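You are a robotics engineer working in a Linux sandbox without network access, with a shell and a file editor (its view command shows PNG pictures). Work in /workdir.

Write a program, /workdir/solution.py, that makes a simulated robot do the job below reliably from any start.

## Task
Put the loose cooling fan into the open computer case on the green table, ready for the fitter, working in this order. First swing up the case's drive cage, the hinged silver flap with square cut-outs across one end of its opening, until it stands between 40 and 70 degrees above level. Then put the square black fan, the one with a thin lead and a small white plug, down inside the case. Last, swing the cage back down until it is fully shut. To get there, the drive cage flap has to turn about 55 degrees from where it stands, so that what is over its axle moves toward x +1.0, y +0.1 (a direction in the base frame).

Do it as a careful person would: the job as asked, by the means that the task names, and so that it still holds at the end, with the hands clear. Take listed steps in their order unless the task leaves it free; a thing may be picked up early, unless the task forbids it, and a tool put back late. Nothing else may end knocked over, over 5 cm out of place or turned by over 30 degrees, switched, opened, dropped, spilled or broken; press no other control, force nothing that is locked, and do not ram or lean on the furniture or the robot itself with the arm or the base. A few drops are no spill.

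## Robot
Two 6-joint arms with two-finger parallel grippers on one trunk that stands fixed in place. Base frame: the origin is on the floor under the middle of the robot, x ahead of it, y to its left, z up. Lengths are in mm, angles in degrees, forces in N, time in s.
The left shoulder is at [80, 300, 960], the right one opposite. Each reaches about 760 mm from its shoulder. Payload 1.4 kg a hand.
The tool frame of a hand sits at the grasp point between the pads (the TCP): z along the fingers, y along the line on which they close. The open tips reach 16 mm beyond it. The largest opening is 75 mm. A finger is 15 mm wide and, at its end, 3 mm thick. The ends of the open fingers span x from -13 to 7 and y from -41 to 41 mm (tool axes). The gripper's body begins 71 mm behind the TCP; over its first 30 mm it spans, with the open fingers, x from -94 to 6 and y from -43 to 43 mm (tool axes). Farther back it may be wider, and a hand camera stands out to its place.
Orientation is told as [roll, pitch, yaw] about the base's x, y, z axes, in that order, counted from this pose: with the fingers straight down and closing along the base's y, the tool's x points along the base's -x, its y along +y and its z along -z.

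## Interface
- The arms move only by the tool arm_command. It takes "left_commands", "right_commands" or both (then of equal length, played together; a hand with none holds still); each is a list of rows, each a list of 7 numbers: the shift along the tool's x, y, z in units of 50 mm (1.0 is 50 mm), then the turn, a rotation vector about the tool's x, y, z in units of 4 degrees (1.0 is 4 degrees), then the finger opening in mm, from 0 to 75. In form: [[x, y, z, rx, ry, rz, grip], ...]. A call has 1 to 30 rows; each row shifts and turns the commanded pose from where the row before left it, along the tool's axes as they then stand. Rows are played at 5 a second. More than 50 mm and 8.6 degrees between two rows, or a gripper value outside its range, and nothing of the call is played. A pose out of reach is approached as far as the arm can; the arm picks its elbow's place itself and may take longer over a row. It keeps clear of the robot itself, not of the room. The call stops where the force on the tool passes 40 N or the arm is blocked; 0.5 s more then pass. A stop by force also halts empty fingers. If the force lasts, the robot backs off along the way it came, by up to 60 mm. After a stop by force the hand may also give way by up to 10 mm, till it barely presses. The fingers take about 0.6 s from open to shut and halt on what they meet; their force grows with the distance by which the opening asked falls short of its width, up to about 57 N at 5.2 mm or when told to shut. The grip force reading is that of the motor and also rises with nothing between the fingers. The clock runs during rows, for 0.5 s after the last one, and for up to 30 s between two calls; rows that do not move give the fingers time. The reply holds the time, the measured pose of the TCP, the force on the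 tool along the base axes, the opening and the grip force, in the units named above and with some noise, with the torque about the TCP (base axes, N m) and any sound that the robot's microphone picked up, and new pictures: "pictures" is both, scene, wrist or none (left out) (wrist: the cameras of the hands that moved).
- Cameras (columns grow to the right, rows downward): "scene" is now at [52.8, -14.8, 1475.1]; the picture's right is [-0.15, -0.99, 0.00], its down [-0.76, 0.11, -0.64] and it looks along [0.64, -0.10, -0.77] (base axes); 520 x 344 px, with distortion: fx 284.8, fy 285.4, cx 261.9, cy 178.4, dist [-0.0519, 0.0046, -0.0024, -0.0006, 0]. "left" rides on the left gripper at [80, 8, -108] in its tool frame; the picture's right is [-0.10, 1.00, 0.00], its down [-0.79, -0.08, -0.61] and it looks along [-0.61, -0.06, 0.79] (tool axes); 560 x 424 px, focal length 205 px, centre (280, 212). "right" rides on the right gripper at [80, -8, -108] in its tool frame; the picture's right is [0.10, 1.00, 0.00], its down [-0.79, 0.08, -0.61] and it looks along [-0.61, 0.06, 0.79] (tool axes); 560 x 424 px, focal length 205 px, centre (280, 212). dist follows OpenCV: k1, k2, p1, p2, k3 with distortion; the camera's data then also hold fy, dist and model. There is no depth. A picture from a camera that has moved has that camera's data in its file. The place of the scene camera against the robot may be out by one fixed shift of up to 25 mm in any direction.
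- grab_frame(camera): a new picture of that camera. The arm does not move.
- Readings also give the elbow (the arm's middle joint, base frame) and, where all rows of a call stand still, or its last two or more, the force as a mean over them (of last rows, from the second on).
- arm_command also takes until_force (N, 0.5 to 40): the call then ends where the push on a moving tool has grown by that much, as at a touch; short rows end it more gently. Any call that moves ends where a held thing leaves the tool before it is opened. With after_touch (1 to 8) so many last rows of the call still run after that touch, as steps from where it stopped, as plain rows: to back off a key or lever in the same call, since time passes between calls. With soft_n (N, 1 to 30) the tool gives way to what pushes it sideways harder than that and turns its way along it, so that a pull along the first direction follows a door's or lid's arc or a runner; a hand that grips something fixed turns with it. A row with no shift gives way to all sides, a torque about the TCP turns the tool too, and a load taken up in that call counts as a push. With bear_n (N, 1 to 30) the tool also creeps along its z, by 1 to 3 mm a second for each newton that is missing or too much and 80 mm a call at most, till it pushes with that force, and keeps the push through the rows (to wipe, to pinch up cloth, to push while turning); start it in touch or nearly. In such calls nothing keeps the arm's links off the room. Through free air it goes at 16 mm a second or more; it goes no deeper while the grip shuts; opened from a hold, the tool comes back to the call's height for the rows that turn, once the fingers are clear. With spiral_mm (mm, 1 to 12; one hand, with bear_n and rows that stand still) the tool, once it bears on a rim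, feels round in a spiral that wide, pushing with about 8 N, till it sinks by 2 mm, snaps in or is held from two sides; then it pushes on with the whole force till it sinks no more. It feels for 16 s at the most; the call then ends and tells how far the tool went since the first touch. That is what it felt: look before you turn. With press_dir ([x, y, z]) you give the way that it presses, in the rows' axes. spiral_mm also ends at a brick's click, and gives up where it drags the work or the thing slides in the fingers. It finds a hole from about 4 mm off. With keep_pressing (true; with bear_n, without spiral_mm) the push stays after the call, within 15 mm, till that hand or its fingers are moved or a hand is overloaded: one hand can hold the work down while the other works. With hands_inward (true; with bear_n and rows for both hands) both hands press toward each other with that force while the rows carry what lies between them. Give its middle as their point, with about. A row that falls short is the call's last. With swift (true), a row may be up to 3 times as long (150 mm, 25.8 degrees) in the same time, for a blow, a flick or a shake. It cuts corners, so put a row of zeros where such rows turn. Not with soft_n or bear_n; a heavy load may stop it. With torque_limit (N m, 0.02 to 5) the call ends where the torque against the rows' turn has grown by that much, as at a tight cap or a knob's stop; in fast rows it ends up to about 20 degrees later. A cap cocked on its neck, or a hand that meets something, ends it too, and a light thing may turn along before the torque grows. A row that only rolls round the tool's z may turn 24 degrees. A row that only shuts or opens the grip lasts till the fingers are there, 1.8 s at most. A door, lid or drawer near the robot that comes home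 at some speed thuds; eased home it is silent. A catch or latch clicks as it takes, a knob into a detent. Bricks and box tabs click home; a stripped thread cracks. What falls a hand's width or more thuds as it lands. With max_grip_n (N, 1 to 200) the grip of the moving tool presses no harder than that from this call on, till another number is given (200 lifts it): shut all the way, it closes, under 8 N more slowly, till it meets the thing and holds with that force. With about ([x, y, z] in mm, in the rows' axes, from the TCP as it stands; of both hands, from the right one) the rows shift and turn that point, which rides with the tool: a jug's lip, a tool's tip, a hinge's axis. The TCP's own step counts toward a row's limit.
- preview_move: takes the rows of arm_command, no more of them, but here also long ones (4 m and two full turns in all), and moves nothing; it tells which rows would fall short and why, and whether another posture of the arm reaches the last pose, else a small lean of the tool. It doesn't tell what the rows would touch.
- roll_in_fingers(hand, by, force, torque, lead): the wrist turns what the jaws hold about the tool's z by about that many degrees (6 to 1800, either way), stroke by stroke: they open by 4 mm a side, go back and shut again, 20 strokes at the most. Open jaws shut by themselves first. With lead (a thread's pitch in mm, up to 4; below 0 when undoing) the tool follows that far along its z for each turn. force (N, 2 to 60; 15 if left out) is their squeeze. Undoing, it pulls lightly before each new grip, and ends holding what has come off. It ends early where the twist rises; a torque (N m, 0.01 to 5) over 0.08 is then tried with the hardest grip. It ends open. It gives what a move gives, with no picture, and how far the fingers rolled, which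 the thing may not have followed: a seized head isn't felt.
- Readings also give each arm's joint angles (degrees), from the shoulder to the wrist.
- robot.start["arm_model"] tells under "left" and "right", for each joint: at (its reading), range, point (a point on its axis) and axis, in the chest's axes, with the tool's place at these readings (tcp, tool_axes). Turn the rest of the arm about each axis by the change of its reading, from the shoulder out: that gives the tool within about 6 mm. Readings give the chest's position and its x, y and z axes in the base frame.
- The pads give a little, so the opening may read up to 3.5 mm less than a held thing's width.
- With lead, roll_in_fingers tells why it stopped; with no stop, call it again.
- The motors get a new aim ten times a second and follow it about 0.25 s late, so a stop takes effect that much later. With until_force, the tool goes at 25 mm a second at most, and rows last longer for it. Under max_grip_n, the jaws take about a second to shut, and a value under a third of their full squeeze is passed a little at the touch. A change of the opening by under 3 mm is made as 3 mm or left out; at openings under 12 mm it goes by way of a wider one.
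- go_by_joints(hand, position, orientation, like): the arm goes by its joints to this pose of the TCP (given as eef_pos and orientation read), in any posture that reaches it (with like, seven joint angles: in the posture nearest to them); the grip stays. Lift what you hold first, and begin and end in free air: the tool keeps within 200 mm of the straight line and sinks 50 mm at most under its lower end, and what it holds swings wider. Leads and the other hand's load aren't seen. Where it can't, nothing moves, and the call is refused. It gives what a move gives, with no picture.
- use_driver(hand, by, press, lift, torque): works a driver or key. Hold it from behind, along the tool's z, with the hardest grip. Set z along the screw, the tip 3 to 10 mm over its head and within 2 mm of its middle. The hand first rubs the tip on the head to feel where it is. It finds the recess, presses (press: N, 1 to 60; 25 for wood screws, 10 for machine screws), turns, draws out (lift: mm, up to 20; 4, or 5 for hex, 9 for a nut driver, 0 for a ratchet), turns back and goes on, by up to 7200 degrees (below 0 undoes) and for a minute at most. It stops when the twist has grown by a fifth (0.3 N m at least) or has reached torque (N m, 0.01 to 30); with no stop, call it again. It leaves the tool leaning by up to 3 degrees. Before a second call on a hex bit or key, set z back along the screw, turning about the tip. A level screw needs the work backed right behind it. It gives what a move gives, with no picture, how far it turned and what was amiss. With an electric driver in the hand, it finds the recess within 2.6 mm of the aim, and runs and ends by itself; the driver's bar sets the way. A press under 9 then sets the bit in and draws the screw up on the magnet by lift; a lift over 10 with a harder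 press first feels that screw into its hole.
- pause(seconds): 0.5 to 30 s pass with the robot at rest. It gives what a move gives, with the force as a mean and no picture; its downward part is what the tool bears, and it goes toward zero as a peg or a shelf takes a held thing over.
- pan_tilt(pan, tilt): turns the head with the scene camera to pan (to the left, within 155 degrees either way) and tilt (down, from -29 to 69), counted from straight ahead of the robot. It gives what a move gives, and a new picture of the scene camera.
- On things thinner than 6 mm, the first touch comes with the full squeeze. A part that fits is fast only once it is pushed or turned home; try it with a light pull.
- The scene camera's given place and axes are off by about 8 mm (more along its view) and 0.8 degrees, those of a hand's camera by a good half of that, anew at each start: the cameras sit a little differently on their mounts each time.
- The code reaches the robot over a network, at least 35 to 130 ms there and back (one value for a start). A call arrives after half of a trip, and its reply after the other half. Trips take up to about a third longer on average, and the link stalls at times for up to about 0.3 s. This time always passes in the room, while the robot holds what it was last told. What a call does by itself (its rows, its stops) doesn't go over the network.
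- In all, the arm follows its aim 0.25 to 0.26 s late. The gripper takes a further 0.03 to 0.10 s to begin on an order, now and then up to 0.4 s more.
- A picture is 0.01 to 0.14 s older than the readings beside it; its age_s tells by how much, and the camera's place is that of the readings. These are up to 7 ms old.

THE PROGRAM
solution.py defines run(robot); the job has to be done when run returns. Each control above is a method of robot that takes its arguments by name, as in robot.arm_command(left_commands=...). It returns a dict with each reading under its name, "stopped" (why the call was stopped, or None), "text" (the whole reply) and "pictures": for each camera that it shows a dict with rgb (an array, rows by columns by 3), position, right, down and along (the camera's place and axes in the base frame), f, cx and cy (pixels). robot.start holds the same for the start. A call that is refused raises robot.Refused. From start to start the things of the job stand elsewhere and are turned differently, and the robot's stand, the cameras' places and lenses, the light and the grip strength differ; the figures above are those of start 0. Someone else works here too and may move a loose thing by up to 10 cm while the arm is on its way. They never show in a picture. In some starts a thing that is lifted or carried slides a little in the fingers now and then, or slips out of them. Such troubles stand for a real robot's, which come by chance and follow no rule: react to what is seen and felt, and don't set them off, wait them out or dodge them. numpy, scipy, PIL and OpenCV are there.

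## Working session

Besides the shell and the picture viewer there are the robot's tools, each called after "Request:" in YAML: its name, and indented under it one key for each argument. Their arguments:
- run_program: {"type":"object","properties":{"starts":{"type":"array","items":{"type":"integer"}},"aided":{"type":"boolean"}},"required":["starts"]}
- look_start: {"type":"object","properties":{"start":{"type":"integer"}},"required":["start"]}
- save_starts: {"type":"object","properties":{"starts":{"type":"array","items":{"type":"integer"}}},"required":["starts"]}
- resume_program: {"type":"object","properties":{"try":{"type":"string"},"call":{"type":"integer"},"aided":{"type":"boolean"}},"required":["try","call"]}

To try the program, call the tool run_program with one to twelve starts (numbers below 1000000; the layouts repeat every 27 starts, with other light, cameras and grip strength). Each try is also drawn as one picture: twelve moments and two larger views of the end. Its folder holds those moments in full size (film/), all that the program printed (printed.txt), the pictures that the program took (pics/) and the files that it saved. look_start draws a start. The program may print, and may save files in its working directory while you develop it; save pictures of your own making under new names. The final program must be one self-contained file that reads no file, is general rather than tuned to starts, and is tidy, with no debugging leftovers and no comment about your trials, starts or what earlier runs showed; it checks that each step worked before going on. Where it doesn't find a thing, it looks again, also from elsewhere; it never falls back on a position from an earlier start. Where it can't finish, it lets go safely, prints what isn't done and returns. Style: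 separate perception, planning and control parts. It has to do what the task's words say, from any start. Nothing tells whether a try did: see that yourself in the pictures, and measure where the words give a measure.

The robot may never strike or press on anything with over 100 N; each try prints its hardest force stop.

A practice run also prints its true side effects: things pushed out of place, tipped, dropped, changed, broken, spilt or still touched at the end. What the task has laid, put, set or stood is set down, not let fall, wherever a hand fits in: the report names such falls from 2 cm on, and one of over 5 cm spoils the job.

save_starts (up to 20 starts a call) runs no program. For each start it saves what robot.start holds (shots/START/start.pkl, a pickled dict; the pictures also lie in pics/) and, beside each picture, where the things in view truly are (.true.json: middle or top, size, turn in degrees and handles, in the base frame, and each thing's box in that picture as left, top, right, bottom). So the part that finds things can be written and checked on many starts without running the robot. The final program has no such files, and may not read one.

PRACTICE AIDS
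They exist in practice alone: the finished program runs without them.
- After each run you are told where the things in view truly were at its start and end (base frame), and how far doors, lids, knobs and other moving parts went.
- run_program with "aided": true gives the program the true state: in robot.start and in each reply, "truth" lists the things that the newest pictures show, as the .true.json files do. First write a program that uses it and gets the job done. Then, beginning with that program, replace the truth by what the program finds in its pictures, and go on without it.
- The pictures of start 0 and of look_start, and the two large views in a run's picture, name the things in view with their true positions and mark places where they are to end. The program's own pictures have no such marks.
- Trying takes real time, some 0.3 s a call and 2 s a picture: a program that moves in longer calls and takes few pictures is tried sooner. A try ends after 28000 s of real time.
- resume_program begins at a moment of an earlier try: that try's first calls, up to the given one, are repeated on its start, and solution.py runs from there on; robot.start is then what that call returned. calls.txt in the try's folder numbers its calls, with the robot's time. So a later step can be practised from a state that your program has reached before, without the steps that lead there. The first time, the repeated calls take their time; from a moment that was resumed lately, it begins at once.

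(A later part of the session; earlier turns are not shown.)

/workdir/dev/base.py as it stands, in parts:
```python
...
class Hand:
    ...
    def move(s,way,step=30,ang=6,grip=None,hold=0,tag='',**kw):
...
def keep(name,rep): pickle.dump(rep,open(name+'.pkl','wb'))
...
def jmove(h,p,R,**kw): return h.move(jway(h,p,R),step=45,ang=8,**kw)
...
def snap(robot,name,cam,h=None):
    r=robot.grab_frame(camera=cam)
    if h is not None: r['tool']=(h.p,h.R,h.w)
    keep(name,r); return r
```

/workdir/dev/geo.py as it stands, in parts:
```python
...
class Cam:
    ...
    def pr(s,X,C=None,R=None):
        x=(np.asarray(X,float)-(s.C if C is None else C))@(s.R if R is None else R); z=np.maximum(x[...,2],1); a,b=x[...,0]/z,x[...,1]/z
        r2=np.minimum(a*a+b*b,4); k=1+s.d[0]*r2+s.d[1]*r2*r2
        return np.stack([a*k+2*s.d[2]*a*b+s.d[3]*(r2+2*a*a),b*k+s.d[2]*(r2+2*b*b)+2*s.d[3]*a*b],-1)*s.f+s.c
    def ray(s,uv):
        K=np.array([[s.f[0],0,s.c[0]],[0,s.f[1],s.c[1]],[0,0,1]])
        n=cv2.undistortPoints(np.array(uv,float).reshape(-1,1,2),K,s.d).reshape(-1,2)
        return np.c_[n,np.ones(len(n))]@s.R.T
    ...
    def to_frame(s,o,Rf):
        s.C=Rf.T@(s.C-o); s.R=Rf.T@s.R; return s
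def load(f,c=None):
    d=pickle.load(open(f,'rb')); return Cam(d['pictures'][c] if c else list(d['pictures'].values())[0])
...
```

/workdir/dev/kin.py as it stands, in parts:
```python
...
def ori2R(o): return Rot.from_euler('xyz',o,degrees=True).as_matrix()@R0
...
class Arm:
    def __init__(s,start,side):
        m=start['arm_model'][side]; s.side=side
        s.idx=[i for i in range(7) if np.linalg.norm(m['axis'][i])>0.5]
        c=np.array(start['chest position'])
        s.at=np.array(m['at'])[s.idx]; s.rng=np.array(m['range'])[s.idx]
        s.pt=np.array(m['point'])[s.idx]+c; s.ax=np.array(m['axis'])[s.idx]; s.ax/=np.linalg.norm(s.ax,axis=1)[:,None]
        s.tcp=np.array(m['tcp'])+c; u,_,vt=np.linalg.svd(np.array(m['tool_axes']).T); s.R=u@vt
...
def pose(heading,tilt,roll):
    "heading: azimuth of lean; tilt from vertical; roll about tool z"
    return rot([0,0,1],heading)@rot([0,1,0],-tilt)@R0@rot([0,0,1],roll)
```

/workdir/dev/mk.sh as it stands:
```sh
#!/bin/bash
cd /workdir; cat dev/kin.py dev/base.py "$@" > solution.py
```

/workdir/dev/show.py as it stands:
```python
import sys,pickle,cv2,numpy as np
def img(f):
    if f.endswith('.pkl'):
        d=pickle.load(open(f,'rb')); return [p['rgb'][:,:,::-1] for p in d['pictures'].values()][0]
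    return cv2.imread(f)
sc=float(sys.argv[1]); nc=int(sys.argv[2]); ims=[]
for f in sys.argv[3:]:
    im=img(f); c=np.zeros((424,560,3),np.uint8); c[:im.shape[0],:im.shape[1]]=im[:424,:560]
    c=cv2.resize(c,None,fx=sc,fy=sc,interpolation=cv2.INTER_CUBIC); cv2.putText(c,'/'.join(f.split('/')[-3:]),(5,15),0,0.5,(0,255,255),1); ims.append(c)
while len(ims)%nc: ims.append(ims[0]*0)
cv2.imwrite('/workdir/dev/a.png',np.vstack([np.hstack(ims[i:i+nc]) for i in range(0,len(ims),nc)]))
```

View /workdir/dev/a.png

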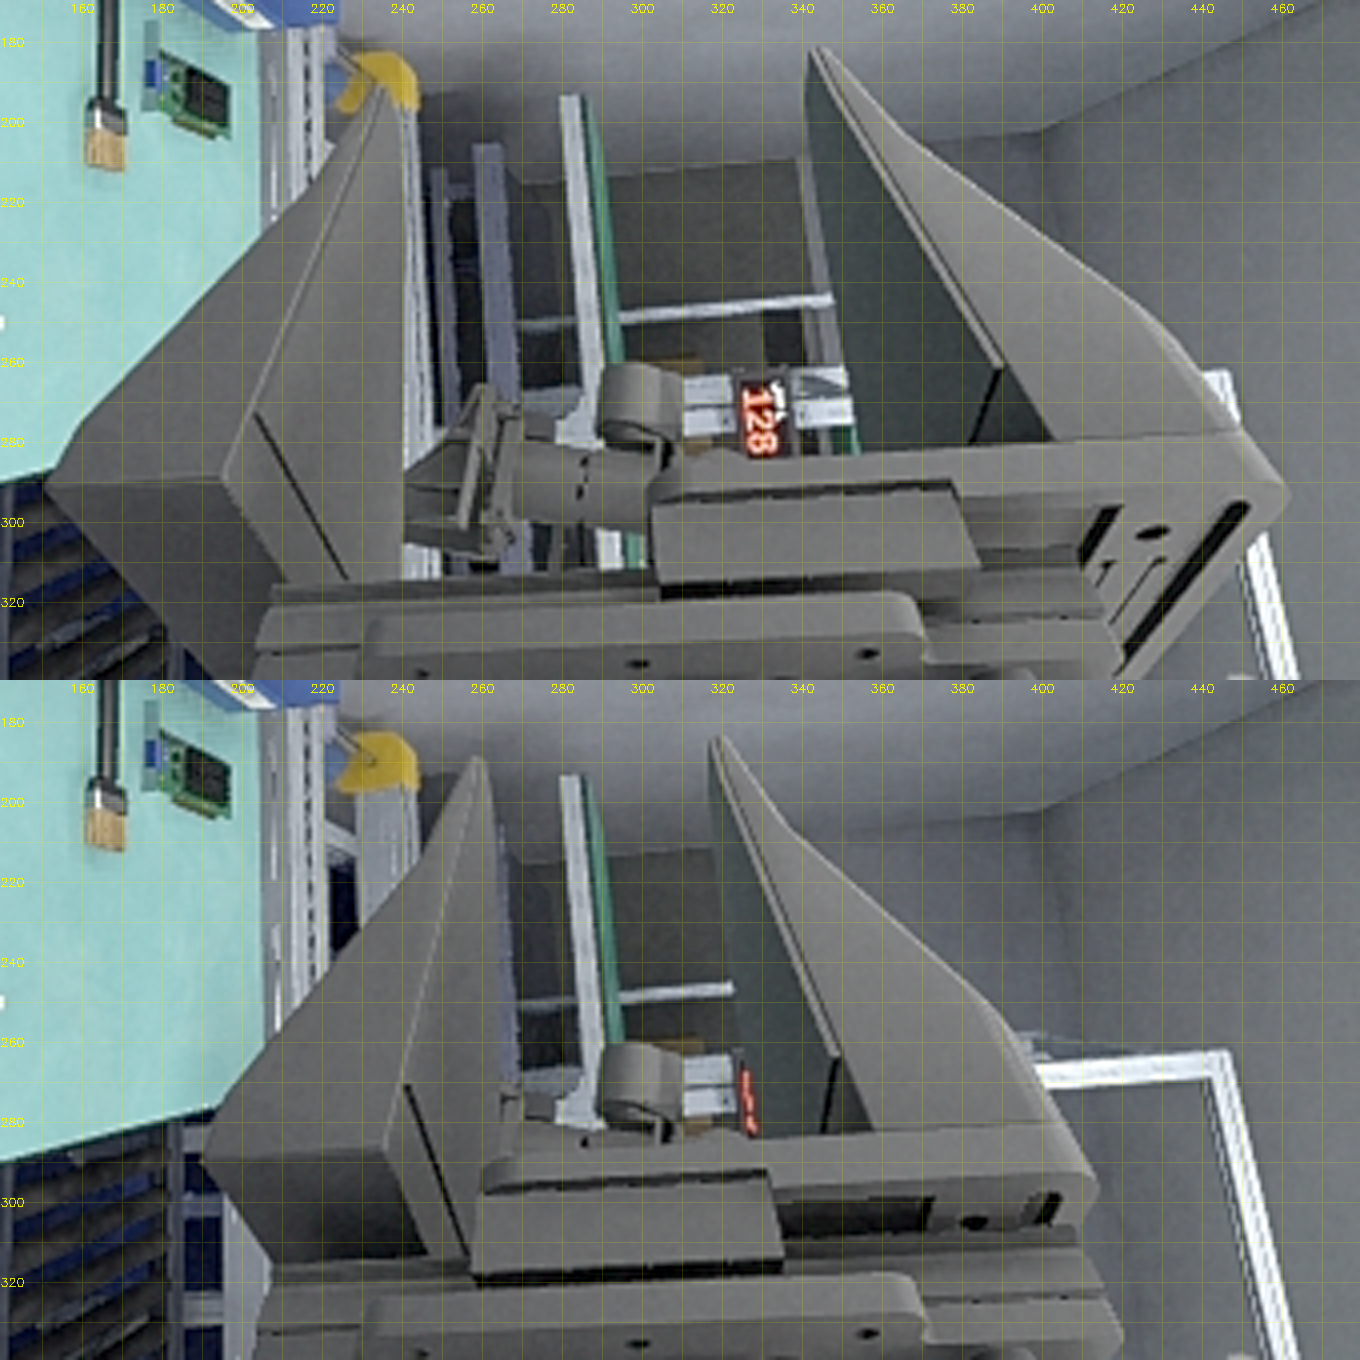

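```bash
cd /workdir/dev; cat > fing.py <<'E'
from geo import *
r='/workdir/runs/005_start15/'
d=pickle.load(open(r+'g75.pkl','rb')); p,R,w=d['tool']; c=load(r+'g75.pkl').to_frame(p,R); print(c.C,c.R.T,w,pickle.load(open(r+'g40.pkl','rb'))['tool'][2])
P={'A tip':(-1,(235.7,189.5),(259,188.7)),'A knee':(-1,(216.5,217),(242.7,215.7)),'A c1':(-1,(160.7,275.7),(196.5,273.2)),'A base':(-1,(151,290.5),(190.2,289)),'A inbase':(-1,(195,289),(235.5,287.5)),'A pad':(-1,(203.5,272.7),(241,270.7)),
'B tip':(1,(344.2,181.2),(319.2,183.5)),'B knee':(1,(365.7,202.7),(335.7,205.7)),'B c1':(1,(429.5,249.5),(387,250.2)),'B base':(1,(462,292.5),(414,297)),'B pad':(1,(389.5,261.2),(349,262.7)),
'B hole':(1,(427.7,302.5),(383,305.2))}
for k,(s,a,b) in P.items():
    r_=least_squares(lambda x:np.r_[c.pr(x)-a,c.pr(x-[0,s*17.5,0])-b],[0,0,0.]); print(k,np.round(r_.x,1),np.round(r_.fun,1))
for k,(s,a) in {'A inner':(-1,(240,200)),'A inner2':(-1,(240.5,310)),'B inner':(1,(340.5,192)),'B inner2':(1,(354,282))}.items():
    dd=c.ray([a])[0]; print(k,c.C+dd*((s*37.5-c.C[1])/dd[1]))
for s in range(0,27,4):
  for side in ('left','right'):
    d=pickle.load(open(f'/workdir/shots/{s}/start.pkl','rb')); c=Cam(d['pictures'][side]).to_frame(np.array(d[side+'_eef_pos']),ori2R(d[side+'_orientation'])); print(s,side,np.round(c.C,1),np.round(c.R[:,2],3),c.f)
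E
python3 fing.py
```

```text
[  79.73917812    7.41954929 -108.72292197] [[-9.59188339e-02  9.95388987e-01  5.84993435e-04]
 [-7.86417179e-01 -7.54213434e-02 -6.13073928e-01]
 [-6.10202915e-01 -5.92653851e-02  7.90025327e-01]] 74.9 40.2
A tip [  2.3 -33.3  22.4] [ 0.   0.6 -0.  -0.6]
A knee [ -1.6 -42.5  -4. ] [ 0.   0.3 -0.  -0.3]
A c1 [  2.  -57.  -50.2] [-0.  -0.2  0.   0.2]
A base [  3.9 -56.  -59.4] [ 0.   0.3 -0.  -0.3]
A inbase [  4.1 -36.2 -59.9] [ 0.   0.4 -0.  -0.4]
A pad [  3.6 -35.3 -51.3] [ 0.   0.1 -0.  -0.1]
B tip [ 4.1 45.5 18.8] [ 0.   0.1 -0.  -0.1]
B knee [ 5.2 50.9 -9.9] [ 0.   0.3 -0.  -0.4]
B c1 [  8.4  64.1 -49.4] [-0.1 -1.   0.1  1. ]
B base [  1.9  68.7 -66.4] [ 0.1  1.1 -0.1 -1.1]
B pad [  3.2  48.3 -50.5] [-0.  -0.5  0.   0.5]
B hole [ -4.8  58.8 -65.9] [ 0.   0.3 -0.  -0.3]
A inner [-18.80065813 -37.5         40.4162186 ]
A inner2 [-71.77894936 -37.5        -30.78283739]
B inner [ 9.68564196 37.5        -2.76099664]
B inner2 [-20.5979964   37.5        -44.82273871]
0 left [  81.3    7.7 -107.6] [-0.609 -0.06   0.791] [205.4 205.4]
0 right [  80.    -7.4 -107.2] [-0.609  0.06   0.791] [205.4 205.4]
4 left [  80.8    8.7 -107.3] [-0.609 -0.061  0.791] [205.4 205.4]
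4 right [  79.5   -7.6 -107.4] [-0.608  0.059  0.792] [205.4 205.4]
8 left [  79.2    7.2 -107.8] [-0.61  -0.058  0.79 ] [205.4 205.4]
8 right [  80.1   -8.2 -107.5] [-0.61  0.06  0.79] [205.4 205.4]
12 left [  78.8    7.8 -107.5] [-0.61 -0.06  0.79] [205.4 205.4]
12 right [  79.8   -8.2 -107.6] [-0.61  0.06  0.79] [205.4 205.4]
16 left [  79.7    8.9 -107.3] [-0.61 -0.06  0.79] [205.4 205.4]
16 right [  79.3   -7.6 -107.9] [-0.609  0.06   0.791] [205.4 205.4]
20 left [  80.4    8.5 -107.2] [-0.609 -0.061  0.791] [205.4 205.4]
20 right [  79.7   -7.6 -107.6] [-0.609  0.059  0.791] [205.4 205.4]
24 left [  79.4    8.9 -107.6] [-0.609 -0.059  0.791] [205.4 205.4]
24 right [  79.2   -8.3 -107.3] [-0.608  0.061  0.791] [205.4 205.4]
```

```bash
cd /workdir; cat > dev/e3.py <<'E'
def run(robot):
    R=Hand(robot,'right'); L=Hand(robot,'left')
    L.move([(L.p+[0,0,100],pose(0,0,0))])
    R.move([(R.p+[0,0,100],pose(0,0,0))])
    # left camera looks at the right hand from its side
    jmove(R,[470,-150,1020],pose(0,20,0),grip=10)
    jmove(L,[400,20,1130],pose(-80,75,0))
    def two(n):
        r=robot.grab_frame(camera='left'); r['tool']=(L.p,L.R,L.w); r['other']=(R.p,R.R,R.w); keep(n,r)
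    two('h1')
    jmove(R,[470,-150,1020],pose(0,20,-90)); two('h2')
    jmove(R,[470,-150,1020],pose(0,20,90)); two('h3')
    jmove(R,[350,-450,1000],pose(-25,10,0),grip=75)
    i=0
    for p,o in (([430,150,1120],(-25,35,0)),([480,60,1080],(-30,35,0)),([500,40,1040],(-35,30,60)),([520,20,1020],(-40,35,90)),([520,20,1020],(-30,35,-90)),([580,0,1010],(-35,45,-60)),([480,150,1130],(-20,40,-90)),([480,150,1130],(-20,40,90))):
        jmove(L,p,pose(*o)); snap(robot,f'v{i}','left',L); i+=1
    jmove(L,[300,420,1050],pose(20,20,0))
    for p,o in (([450,-100,1100],(25,35,0)),([500,-30,1060],(30,35,90)),([500,-30,1060],(30,35,-90)),([540,-10,1000],(30,35,-90)),([540,-10,1000],(30,35,-45)),([580,-10,1010],(25,45,0))):
        jmove(R,p,pose(*o)); snap(robot,f'v{i}','right',R); i+=1
    jmove(R,[350,-450,1000],pose(-25,10,0),grip=75)
E
dev/mk.sh dev/e3.py
```

```text
(no output)
```

Request:
run_program:
  starts: [15]
  aided: true

```text
start 15: the program ran to its end; ended at 87 s after 44 calls; force stops 0; side effects: none; picture: runs/006_start15/film.png
truly, at the start (base frame, mm): drive cage flap middle [725.0, 61.0, 932.0], turned to -0.0 degrees (shut 0.0, open 95.0); case fan middle [490.0, -212.0, 792.0], turned 120.0 degrees; computer case middle [635.0, 82.0, 860.0], turned -90.0 degrees; fan rotor middle [490.0, -212.0, 794.0], turned to 0.0 degrees (shut 0.0, open 360.0); fan plug middle [520.0, -304.0, 783.0], turned -180.0 degrees; power supply fan rotor middle [469.0, 204.0, 883.0], turned to 0.0 degrees (shut 0.0, open 360.0); fan lead middle [551.0, -233.0, 781.0]; kitchen scale tare button middle [494.0, 365.0, 799.0], slid to -0.0 (shut 0.0, open 2.0); card slot cover middle [462.0, -28.0, 841.0], turned -90.0 degrees; kitchen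 scale middle [580.0, 420.0, 789.0], turned -90.0 degrees; pass stamp middle [730.0, -230.0, 815.0], turned -100.0 degrees; dust brush middle [727.0, -410.0, 786.0], turned -180.0 degrees; processor fan rotor middle [564.0, 61.0, 844.0], turned to -0.0 degrees (shut 0.0, open 360.0); top grey drawer cabinet drawer middle [578.0, -430.0, 537.0], slid to 0.0 (shut 0.0, open 315.0); low-profile memory module middle [637.0, 62.0, 805.0], turned -90.0 degrees; graphics card middle [742.0, -542.0, 787.0], turned -180.0 degrees
truly, at the end (base frame, mm): drive cage flap middle [725.0, 61.0, 932.0], turned to -0.0 degrees (shut 0.0, open 95.0); case fan middle [490.0, -212.0, 792.0], turned 120.0 degrees; computer case middle [635.0, 81.0, 860.0], turned -90.0 degrees; fan plug middle [520.0, -304.0, 783.0], turned -180.0 degrees; fan rotor middle [490.0, -212.0, 794.0], turned to 0.0 degrees (shut 0.0, open 360.0); power supply fan rotor middle [469.0, 203.0, 883.0], turned to -0.0 degrees (shut 0.0, open 360.0); kitchen scale tare button middle [494.0, 365.0, 799.0], slid to -0.0 (shut 0.0, open 2.0); fan lead middle [551.0, -233.0, 781.0]; kitchen scale middle [580.0, 420.0, 789.0], turned -90.0 degrees; dust brush middle [727.0, -410.0, 786.0], turned -180.0 degrees; graphics card middle [742.0, -542.0, 787.0], turned -180.0 degrees; card slot cover middle [462.0, -28.0, 841.0], turned -90.0 degrees; pass stamp middle [730.0, -230.0, 815.0], turned -100.0 degrees
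truly, parts that move: drive cage flap turns from 0 (shut) to 95 (open) degrees: -0 at the start, -0 to -0 on the way, -0 at the end; fan rotor turns from 0 (shut) to 360 (open) degrees: 0 at the start, 0 to 0 on the way, 0 at the end; power supply fan rotor turns from 0 (shut) to 360 (open) degrees: 0 at the start, 0 to 0 on the way, -0 at the end; kitchen scale tare button slides from 0 (shut) to 2 (open) mm: -0 at the start, -0 to -0 on the way, -0 at the end; processor fan rotor turns from 0 (shut) to 360 (open) degrees: -0 at the start, -0 to -0 on the way, -0 at the end; top grey drawer cabinet drawer slides from 0 (shut) to 315 (open) mm: 0 at the start, 0 to 0 on the way, 0 at the end; top blue drawer cabinet drawer slides from 0 (shut) to 315 (open) mm: 0 at the start, 0 to 0 on the way, 0 at the end
93.6] stop None
UNREACHABLE [520, 20, 1020] 545.038107083282 [  29.45871132    8.79027965  111.92765087   25.01741473   89.17861107
 -118.        ]
 t=38.3 left cmd [473.5 108.2 959.8] err [  8.  -12.3  13.8] rot [-2.2 -2.5 -0.9] F [ 3.1 -4.1  2.3] w 74.9 q [  30.     8.9  110.6   22.9   88.4 -117.9] stop None
 t=46.6 left cmd [ 580.    0. 1010.] err [-2.   0.3  3.5] rot [ 0.4 -0.6 -0.1] F [-13.4   4.6  -4.4] w 74.9 q [24.9 43.4 49.6 42.1 83.2 52.3] stop None
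 t=48.8 left cmd [ 480.  150. 1130.] err [ 3.1 -2.9  0.2] rot [ 0.1 -0.5 -0.7] F [ 6.7 -1.6  5. ] w 74.9 q [12.4  9.5 72.5 57.8 84.9 83.5] stop None
 t=56.9 left cmd [ 480.  150. 1130.] err [ 0.8  0.  -2.6] rot [-0.3  0.3  0.7] F [ 0.7 -0.1  0.4] w 74.9 q [ 26.9   9.   73.4  58.   94.5 -83.9] stop None
 t=62.3 left cmd [ 300.  420. 1050.] err [ 2.2  1.5 -0.1] rot [ 0.5 -0.  -0.3] F [2.9 1.1 2.2] w 74.9 q [-26.8  -7.3  95.2  72.   88.   -6.8] stop None
 t=65.1 right cmd [ 450. -100. 1100.] err [-2.  -0.6 -0.4] rot [0.1 0.3 0.3] F [-5.7 -3.2 -5.1] w 74.9 q [27.4 19.9 57.1 68.2 91.1  1.9] stop None
 t=69.1 right cmd [ 500.  -30. 1060.] err [-2.6 -1.1  5.2] rot [-0.2 -0.8  0.3] F [-3.5 -1.9 -0.9] w 74.9 q [26.  24.6 65.2 54.6 88.  86.2] stop None
UNREACHABLE [500, -30, 1060] 555.2789372195107 [ 34.13994354   1.39413074 111.44661511  32.19143852  92.34573614
 118.        ]
 t=71.7 right cmd [398.9 -31.7 997.8] err [ 0.9 -0.4 -3.1] rot [-0.2  0.5  0.5] F [-0.4 -1.9 -0.8] w 74.9 q [ 33.8   2.  111.3  32.2  91.8 117.4] stop None
UNREACHABLE [540, -10, 1000] 553.1034569872712 [ 33.4037251   14.28059052 110.76368094  19.9126447   91.92498143
 118.        ]
 t=72.9 right cmd [439.  -10.4 938.4] err [-2.3 -0.5  1.4] rot [-0.1 -0.2  0.4] F [-0.4 -1.4  0.1] w 74.9 q [ 33.5  13.7 111.2  19.9  91.9 117.6] stop None
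 t=81.0 right cmd [ 540.  -10. 1000.] err [-136.   -38.7  -48.6] rot [-10.8  33.7  -2.2] F [1.1 2.6 1.2] w 74.9 q [ 37.   45.8  46.4  86.4  83.8 -33.6] stop stopped in row 2 (right hand): the arm was blocked (hand on something outside); the commanded pose is now the measured one

 t=83.6 right cmd [ 579.9  -10.  1010. ] err [-161.5  -17.5  -50.5] rot [-9.4 37.4  3.3] F [1.5 1.6 0.9] w 74.9 q [33.9 47.1 42.3 82.2 83.3  9.1] stop stopped in row 8 (right hand): the arm was blocked (hand on something outside); the commanded pose is now the measured one

 t=86.8 right cmd [ 350. -450. 1000.] err [ 22.1   7.8 -19.1] rot [ 1.5 -3.9  0.6] F [ 4.8 -3.4  2.1] w 74.9 q [-26.   13.2  88.8  65.1  86.7  -1. ] stop None
```

```bash
cd /workdir/runs/006_start15; python3 ../../dev/show.py 1.1 3 h1.pkl h2.pkl h3.pkl v0.pkl v1.pkl v2.pkl v3.pkl v5.pkl v6.pkl v7.pkl v8.pkl v9.pkl
```

```text
(no output)
```

View /workdir/dev/a.png

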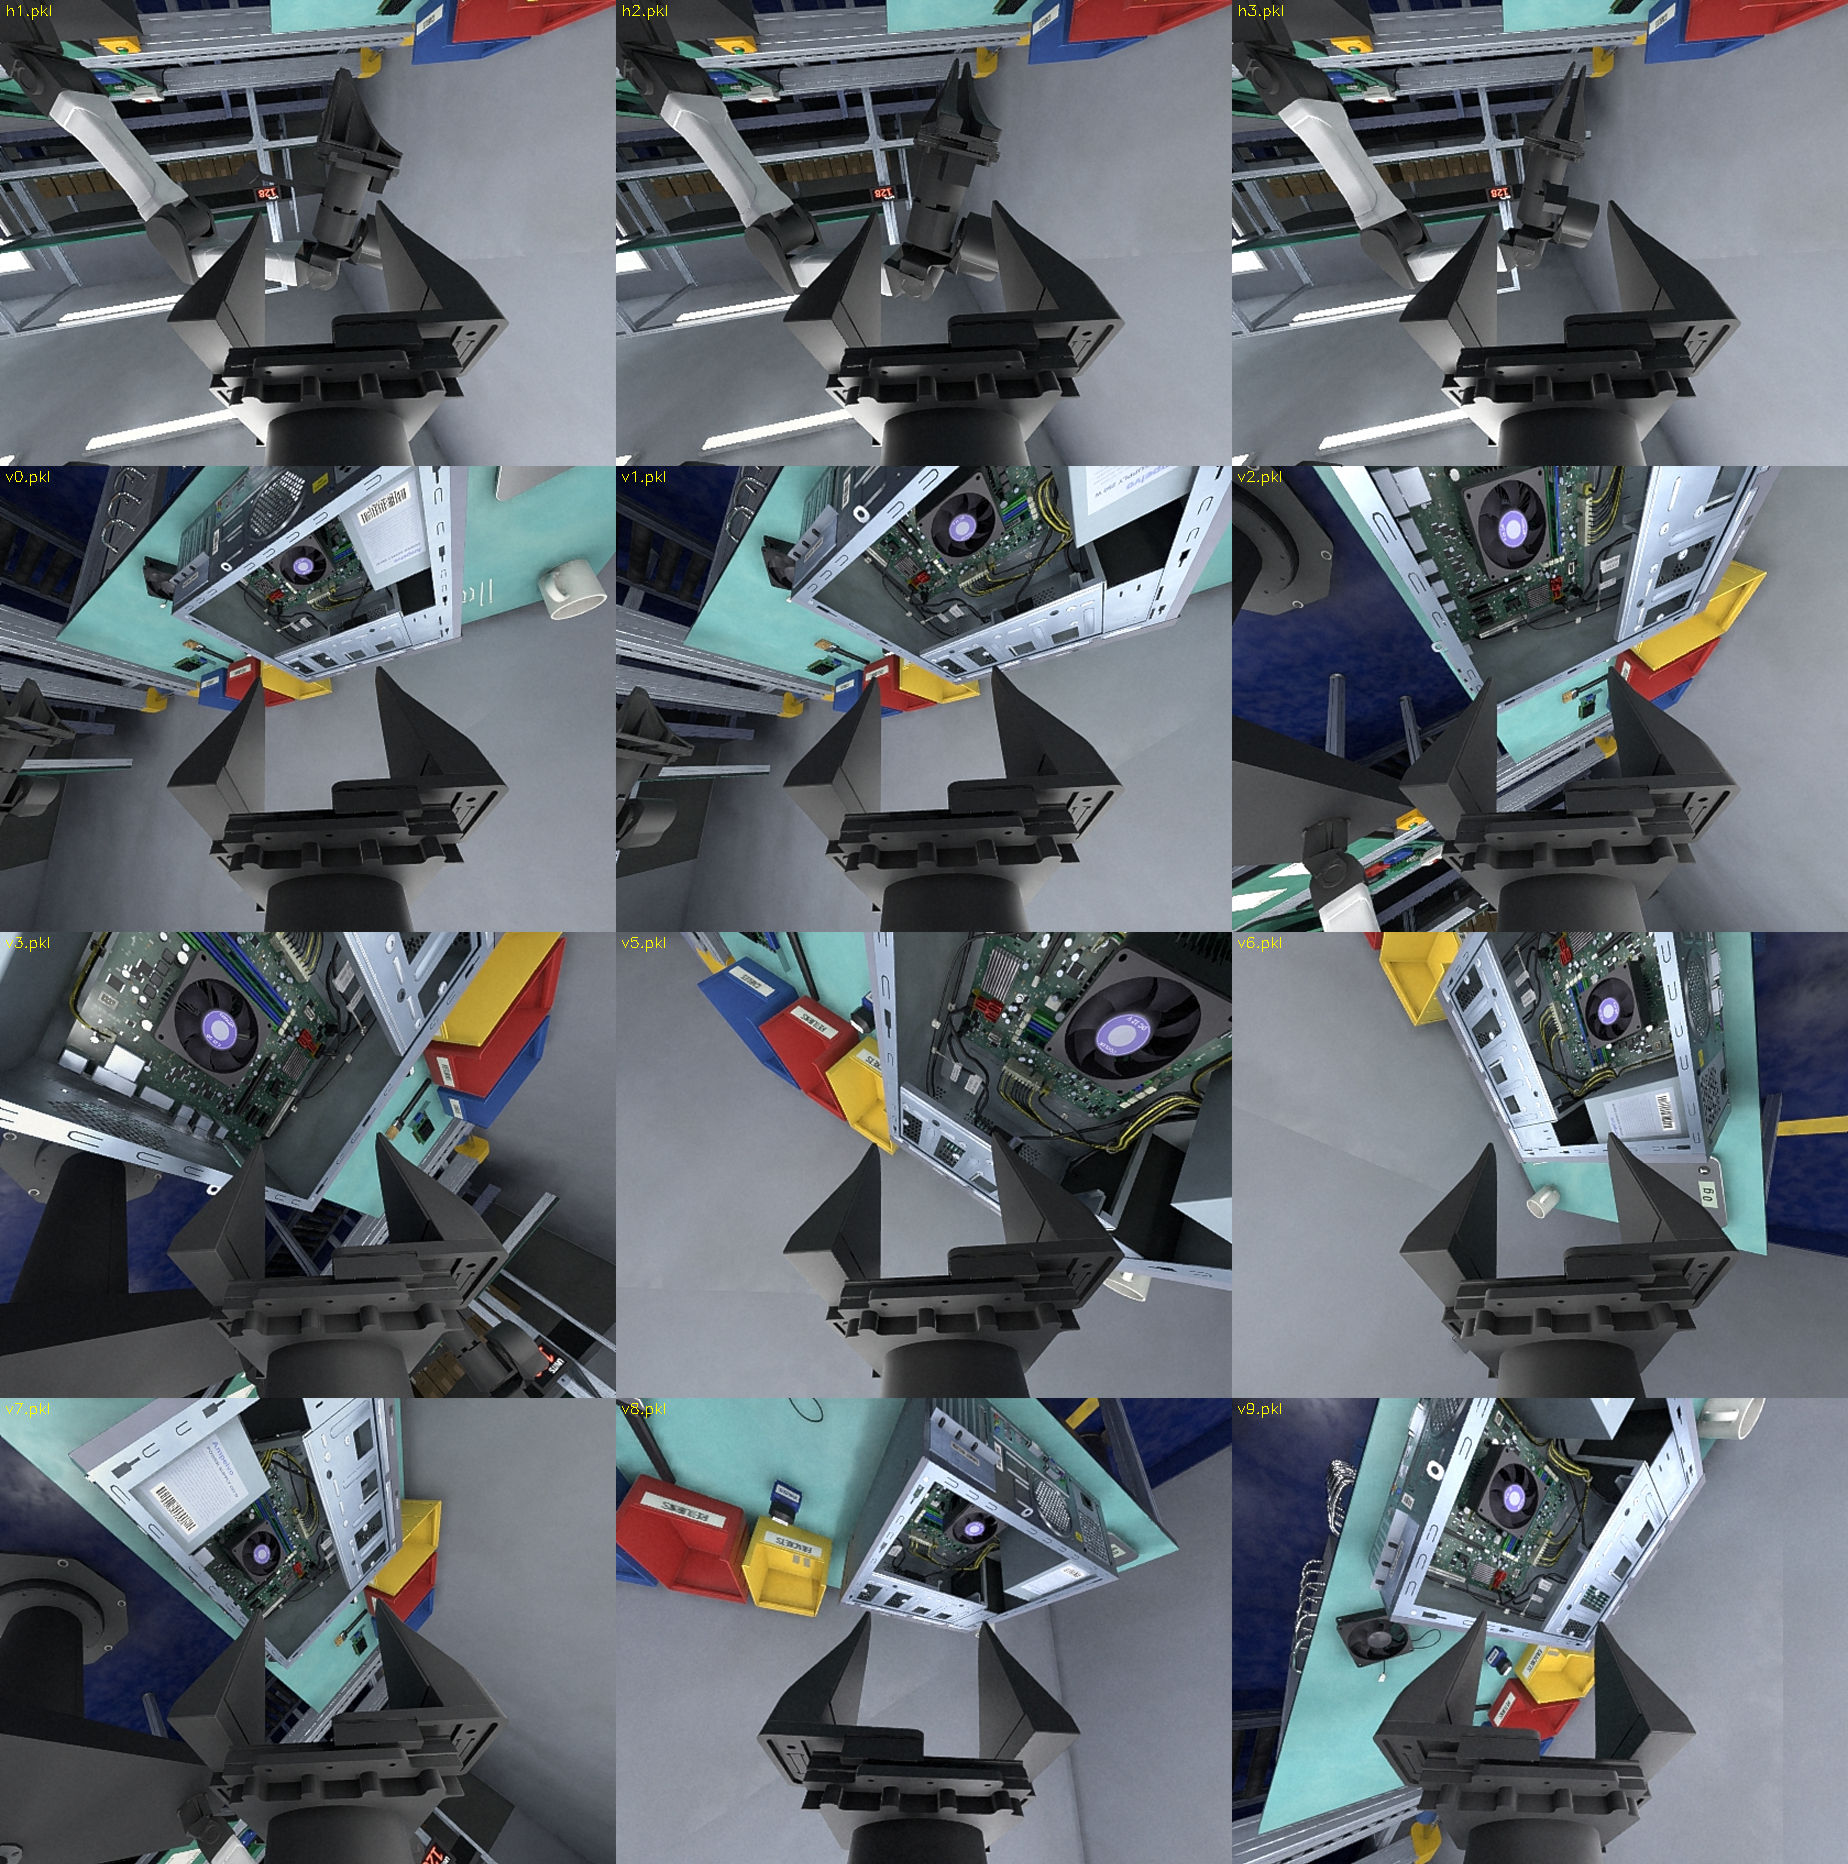

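```bash
cd /workdir/dev; cat > p0.py <<'E'
"""Put the loose fan into the open computer case: lift the drive cage, set the fan down, shut the cage.

Lengths are in mm and angles in degrees. Poses are 4 x 4 matrices, in the base frame unless named otherwise.
"""
import itertools
from dataclasses import dataclass

import cv2
import numpy as np
from scipy.spatial.transform import Rotation


# ----------------------------------------------------------------------------------------------
# Geometry
# ----------------------------------------------------------------------------------------------

def frame(position=(0, 0, 0), turn=(0, 0, 0)):
    """A pose from a position and a rotation vector."""
    pose = np.eye(4)
    pose[:3, :3] = cv2.Rodrigues(np.radians(np.array(turn, float)))[0]
    pose[:3, 3] = position
    return pose


def turn_x(angle):
    return frame(turn=(angle, 0, 0))


def turn_y(angle):
    return frame(turn=(0, angle, 0))


def turn_z(angle):
    return frame(turn=(0, 0, angle))


def inverse(pose):
    back = np.eye(4)
    back[:3, :3] = pose[:3, :3].T
    back[:3, 3] = -pose[:3, :3].T @ pose[:3, 3]
    return back


def carry(pose, points):
    """Points of the pose's own frame, told in its parent frame."""
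    return np.asarray(points, float) @ pose[:3, :3].T + pose[:3, 3]


def shifted(pose, shift):
    return frame(shift) @ pose


def rotation_vector(pose):
    return np.degrees(Rotation.from_matrix(pose[:3, :3]).as_rotvec())


def gap(first, second):
    """Distance and angle between two poses."""
    step = inverse(first) @ second
    return np.linalg.norm(step[:3, 3]), np.linalg.norm(rotation_vector(step))


def blend(first, second, share):
    step = inverse(first) @ second
    return first @ frame(step[:3, 3] * share, rotation_vector(step) * share)


def yaw_of(pose):
    return np.degrees(np.arctan2(pose[1, 0] - pose[0, 1], pose[0, 0] + pose[1, 1]))


def upright(pose):
    """The pose with its lean taken out."""
    return frame(pose[:3, 3], (0, 0, yaw_of(pose)))


def unit(vectors):
    vectors = np.asarray(vectors, float)
    return vectors / np.maximum(np.linalg.norm(vectors, axis=-1, keepdims=True), 1e-9)


def box_corners(box):
    """The corners of a box given as (x0, x1, y0, y1, z0, z1)."""
    return np.array(list(itertools.product(box[0:2], box[2:4], box[4:6])), float)


FINGERS_DOWN = turn_y(180)

E
cat > p2.py <<'E'

class Wire:
    """Points on a thing's edges, each with the edge's direction and the side that is brighter."""

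    def __init__(self, points, tangents, signs):
        self.points, self.tangents, self.signs = points, tangents, signs

    @classmethod
    def from_lines(cls, lines, spacing):
        """Each line is (corners, sign); sign 1: brighter to the left of its run, -1: right, 0: either."""
        points, tangents, signs = [], [], []
        for corners, sign in lines:
            corners = np.array(corners, float)
            for start, end in zip(corners, corners[1:]):
                count = max(1, round(np.linalg.norm(end - start) / spacing))
                points += [start + (end - start) * (i + 0.5) / count for i in range(count)]
                tangents += [unit(end - start)] * count
                signs += [sign] * count
        return cls(np.array(points), np.array(tangents), np.array(signs, float))

    def moved(self, pose):
        return Wire(carry(pose, self.points), self.tangents @ pose[:3, :3].T, self.signs)

    def part(self, chosen):
        return Wire(self.points[chosen], self.tangents[chosen], self.signs[chosen])

    def __add__(self, other):
        return Wire(np.vstack([self.points, other.points]), np.vstack([self.tangents, other.tangents]),
                    np.concatenate([self.signs, other.signs]))


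class View:
    """One picture with its camera and the pixels that nothing known covers."""

    def __init__(self, picture, pose=None):
        self.rgb = np.ascontiguousarray(picture["rgb"])
        self.pose = self.stated_pose(picture) if pose is None else pose
        self.focal = np.array([picture["f"], picture.get("fy", picture["f"])])
        self.centre = np.array([picture["cx"], picture["cy"]]) - 0.5
        self.lens = np.array(picture.get("dist", np.zeros(5)), float)
        grey = self.rgb.astype(np.float32).mean(axis=2)
        self.tone = cv2.GaussianBlur(np.log(grey + 0.25 * grey.mean()), (0, 0), 0.7)
        self.free = np.zeros(grey.shape, np.uint8)
        self.free[3:-3, 3:-3] = 1

    @staticmethod
    def stated_pose(picture):
        pose = frame(picture["position"])
        axes = np.array([picture["right"], picture["down"], picture["along"]]).T
        pose[:3, :3] = Rotation.from_matrix(axes).as_matrix()
        return pose

    def pixels(self, local):
        """Where points given in the camera's frame show."""
        depth = np.maximum(local[..., 2], 1.0)
        a, b = local[..., 0] / depth, local[..., 1] / depth
        k1, k2, p1, p2, k3 = self.lens
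        r2 = np.minimum(a * a + b * b, 2.5)
        radial = 1 + r2 * (k1 + r2 * (k2 + r2 * k3))
        column = a * radial + 2 * p1 * a * b + p2 * (r2 + 2 * a * a)
        row = b * radial + 2 * p2 * a * b + p1 * (r2 + 2 * b * b)
        return np.clip(np.stack([column, row], -1) * self.focal + self.centre, -9000, 9000)

    def project(self, points):
        return self.pixels(carry(inverse(self.pose), points))

    def cover(self, points, margin=3):
        """Marks the convex outline of these points as covered."""
        hull = cv2.convexHull(np.round(self.project(points)).astype(np.int32))
        cv2.fillConvexPoly(self.free, hull, 0)
        cv2.polylines(self.free, [hull], True, 0, 2 * margin + 1)

    @staticmethod
    def sample(image, pixels, method=cv2.INTER_LINEAR):
        grid = pixels.reshape(len(pixels), -1, 2).astype(np.float32)
        return cv2.remap(image, grid, None, method).reshape(pixels.shape[:-1] + image.shape[2:])

    def shows(self, pixels):
        return self.sample(self.free, pixels, cv2.INTER_NEAREST) > 0

    def outline(self, wire, poses):
        """Pixels of the wire's points at one or many poses, and normals toward the left of each run."""
        local = inverse(self.pose) @ poses
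        axes = np.swapaxes(local[..., :3, :3], -1, -2)
        points = wire.points @ axes + local[..., None, :3, 3]
        pixels = self.pixels(points)
        along = unit(self.pixels(points + wire.tangents @ axes) - pixels)
        return pixels, np.stack([along[..., 1], -along[..., 0]], -1)


@dataclass
class Fit:
    pose: np.ndarray
    hits: float
    shown: int

    @property
    def share(self):
        return self.hits / max(self.shown, 1)


def contrast_scores(view, wire, poses, blur):
    """For each pose, how well the picture steps in brightness across the wire's edges."""
    tone = cv2.GaussianBlur(view.tone, (0, 0), blur)
    scores = []
    for batch in np.array_split(poses, len(poses) // 1000 + 1):
        pixels, normals = view.outline(wire, batch)
        left, right = pixels + 1.2 * blur * normals, pixels - 1.2 * blur * normals
        step = np.tanh((view.sample(tone, left) - view.sample(tone, right)) / 0.4)
        step = np.where(wire.signs == 0, 0.5 * np.abs(step), wire.signs * step)
        scores.append((step * (view.shows(left) & view.shows(right))).sum(axis=1))
    return np.concatenate(scores)


def find_edges(view, wire, pose, reach):
    """Seeks the picture's edge across each wire point: normals, offsets, strengths and what shows."""
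    pixels, normals = view.outline(wire, pose)
    offsets = np.arange(-reach - 1, reach + 1.1, 0.5)
    line = pixels[:, None] + offsets[:, None] * normals[:, None]
    along = normals[:, None, ::-1] * (1, -1)
    profile = sum(view.sample(view.tone, line + side * along) for side in (-1, 0, 1)) / 3
    slope = profile[:, 2:] - profile[:, :-2]
    slope = np.where(wire.signs[:, None] == 0, np.abs(slope), wire.signs[:, None] * slope)
    before, middle, after = slope[:, :-2], slope[:, 1:-1], slope[:, 2:]
    offsets = offsets[2:-2]
    peak = (middle >= before) & (middle > after) & (middle > 0.02) & view.shows(line[:, 2:-2])
    merit = peak * np.tanh(middle / 0.2) * np.exp(-(offsets / reach) ** 2)
    best = np.arange(len(pixels)), merit.argmax(axis=1)
    bend = np.minimum(before[best] - 2 * middle[best] + after[best], -1e-6)
    found = offsets[best[1]] + np.clip(0.25 * (before[best] - after[best]) / bend, -0.25, 0.25)
    shown = view.shows(pixels)
    return normals, found, shown * peak[best] * np.tanh(middle[best] / 0.08), shown


def refine(view, wire, pose, prior, reaches=(8, 6, 4, 3, 2, 2)):
    """Draws the wire onto the picture's edges, held loosely to the prior."""
    for reach in reaches:
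        normals, found, strength, _ = find_edges(view, wire, pose, reach)
        state = prior.state_of(pose)
        pixels = view.project(carry(pose, wire.points))
        nudged = [view.project(carry(prior.pose_at(state + step), wire.points)) for step in np.eye(6) * 0.01]
        rates = np.stack([((moved - pixels) * normals).sum(axis=1) for moved in nudged], axis=1) / 0.01
        change = np.zeros(6)
        for _ in range(4):
            weight = 0.5 * strength / (1 + ((found - rates @ change) / (0.4 * reach)) ** 2) ** 2
            weighted = rates.T * weight / (0.4 * reach) ** 2
            change = np.linalg.solve(weighted @ rates + np.eye(6), weighted @ found - state)
        pose = prior.pose_at(state + change)
    return judge(view, wire, pose)


def judge(view, wire, pose):
    _, found, strength, shown = find_edges(view, wire, pose, 2)
    return Fit(pose, float((strength * np.exp(-(found / 1.2) ** 2)).sum()), int(shown.sum()))


class Prior:
    """Where a thing is expected, and by how much it may be shifted and turned about a pivot frame."""

    def __init__(self, pose, pivot, shift, turn):
        self.pivot, self.rest = pivot, inverse(pivot) @ pose
        self.spread = np.concatenate([np.broadcast_to(shift, 3), np.broadcast_to(turn, 3)]).astype(float)

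    def pose_at(self, state):
        step = state * self.spread
        return self.pivot @ frame(step[:3], step[3:]) @ self.rest

    def state_of(self, pose):
        step = inverse(self.pivot) @ pose @ inverse(self.rest)
        return np.concatenate([step[:3, 3], rotation_vector(step)]) / self.spread


def search(view, wire, prior, blurs=(6, 4, 2.5), count=4000, kept=12):
    """The best fit within the prior: many poses are scored, the good ones varied, the best refined."""
    chance = np.random.default_rng(0)
    sparse = wire.part(slice(None, None, max(1, len(wire.points) // 120)))
    states, spread = np.zeros((1, 6)), 1.0
    for blur in blurs:
        varied = np.repeat(states, count // len(states), axis=0)
        states = np.vstack([states, varied + spread * chance.normal(size=varied.shape)])
        scores = contrast_scores(view, sparse, np.array([prior.pose_at(s) for s in states]), blur)
        states = states[np.argsort(0.15 * (states ** 2).sum(axis=1) - scores)[:4 * kept]]
        spread *= 0.4
    fits = [refine(view, wire, prior.pose_at(state), prior) for state in states[:kept]]
    best = max(fits, key=lambda fit: fit.hits)
    return refine(view, wire, best.pose, prior, (3, 2, 2))
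E
cat > casefit.py <<'E'
import pickle,sys,glob
exec(open('p0.py').read()); exec(open('p2.py').read())
from kin import ori2R
def rect_line(u0,u1,v0,v1,z): return [(u0,v0,z),(u1,v0,z),(u1,v1,z),(u0,v1,z),(u0,v0,z)]
D=dict(ri=-169,ro=-184,zr=938,vri=-165,vro=-181,vrs=-186.5,zs=941,vli=154,vlo=175,vls=186.5,pv=79,pu=-44,pz=930,ou=42,oz=936,fu=23,fz=930,fzt=936,
 c1a=111,c1b=149,c1c=36,c1d=72,c2a=108,c2c=-30,c2d=6,c3a=69,c3c=-100,c3d=-63,c4c=-160,c4d=-130,front=195)
def lines(D):
    d=type('d',(),D); z=d.zr-780; 
    L=[([(d.ri,d.vri,z),(d.ri,d.pv,z)],1),([(d.ro,d.vlo,z),(d.ro,d.vro,z)],1),([(20,d.vri,z),(d.ri,d.vri,z)],1),
       ([(d.ro,d.vro,z),(165,d.vro,z)],1),([(d.ro,d.vrs,d.zs-780),(180,d.vrs,d.zs-780)],0),([(d.pu,d.vli,z),(d.ou,d.vli,z)],1),([(165,d.vlo,z),(d.ro,d.vlo,z)],1),([(d.ro,d.vls,d.zs-780),(180,d.vls,d.zs-780)],0),
       ([(d.ri,d.pv,d.pz-780),(d.pu,d.pv,d.pz-780),(d.pu,d.vli,d.pz-780)],1),([(d.ou,d.vli,d.oz-780),(d.ou,108,d.oz-780)],1),
       ([(d.fu,90,d.fz-780),(d.fu,-160,d.fz-780)],1)]
    for a,c,e in ((d.c1a,d.c1c,d.c1d),(d.c2a,d.c2c,d.c2d),(d.c3a,d.c3c,d.c3d),(d.c3a,d.c4c,d.c4d)): L.append((rect_line(a,d.c1b,c,e,d.fzt-780),-1))
    return L
def wview(f):
    d=pickle.load(open(f,'rb')); side,pic=list(d['pictures'].items())[0]; v=View(pic)
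    if side!='scene':
        m={'left':[(150,290),(215,215),(235,185),(243,190),(243,300),(345,280),(338,185),(345,178),(430,245),(465,292),(425,424),(190,424)],'right':[(125,310),(205,220),(230,190),(235,195),(222,295),(328,320),(328,205),(337,198),(425,305),(380,424),(170,424)]}[side]
        cv2.fillPoly(v.free,[np.array(m)],0); cv2.polylines(v.free,[np.array(m)],True,0,9)
    return v
def draw(v,wire,pose,k=2):
    im=cv2.resize(v.rgb[:,:,::-1],None,fx=k,fy=k,interpolation=cv2.INTER_CUBIC); px,_=v.outline(wire,pose); n,fo,st,sh=find_edges(v,wire,pose,2)
    for p,s,f_,h in zip(px,st,fo,sh):
        if h: cv2.circle(im,tuple(np.round((p+0.5)*k-0.5).astype(int)),1,(0,255,0) if s>0.5 and abs(f_)<1.2 else (0,0,255),-1)
    return im
R='/workdir/runs/'
FILES=[R+'004_start15/'+n+'.pkl' for n in ('c1','c2','c3','c4')]+[R+'005_start15/'+n+'.pkl' for n in ('k1','k2')]+[R+f'006_start15/v{i}.pkl' for i in (0,1,2,3,5,6,7,8,9)]
if __name__=='__main__':
    W=Wire.from_lines(lines(D),6); C=frame((635,81.5,780)); ims=[];P={}
    for f in FILES:
        v=wview(f); pr=Prior(C,frame(v.pose[:3,3]),12,2.5); ft=search(v,W,pr); P[f]=ft.pose
        print(f[-10:],round(ft.hits),ft.shown,np.round(pr.state_of(ft.pose)*pr.spread,1)); ims.append(draw(v,W,ft.pose,1))
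    pickle.dump(P,open('poses.pkl','wb'))
    ims=[cv2.resize(i,None,fx=0.8,fy=0.8,interpolation=cv2.INTER_AREA) for i in ims+[ims[0]*0]]
    cv2.imwrite('a.png',np.vstack([np.hstack(ims[i:i+4]) for i in range(0,16,4)]))
E
time python3 casefit.py
```

```text
t15/c1.pkl 295 445 [11.5 10.2  2.6 -1.5 -0.2 -0.1]
t15/c2.pkl 296 491 [ 9.7  7.3  1.  -1.  -0.9 -0.3]
t15/c3.pkl 228 436 [ 6.9 10.8  7.7 -1.2 -0.2 -0.8]
t15/c4.pkl 237 427 [ 5.1  9.9  2.7 -2.   0.8 -0.9]
t15/k1.pkl 243 448 [ 3.  -9.8  1.5  0.6  0.5  2.8]
t15/k2.pkl 207 346 [ 7.5 -8.   7.9  1.   1.1  1.7]
t15/v0.pkl 359 570 [ 8.3 -3.9 -1.9  0.8  1.   2.3]
t15/v1.pkl 293 481 [ 6.1 -7.3 -1.8  0.9  0.7  2.3]
t15/v2.pkl 171 313 [ 1.8 -8.2  3.5  1.1  0.3  2. ]
t15/v3.pkl 144 269 [-0.1 -8.5  4.7  0.8  0.2  2.1]
t15/v5.pkl 146 276 [12.3  1.5 -0.9 -0.7  2.   1.5]
t15/v6.pkl 270 403 [  2.7   4.  -16.   -0.5   0.1   1.6]
t15/v7.pkl 265 456 [  3.8 -11.5   1.4   0.9   0.2   2.4]
t15/v8.pkl 380 556 [12.9 10.7  0.8 -1.4 -0.  -0.5]
t15/v9.pkl 287 422 [12.1 -7.8 -8.6 -0.8 -0.2 -0.2]
real	0m9.988s
user	0m9.740s
sys	0m0.787s
```

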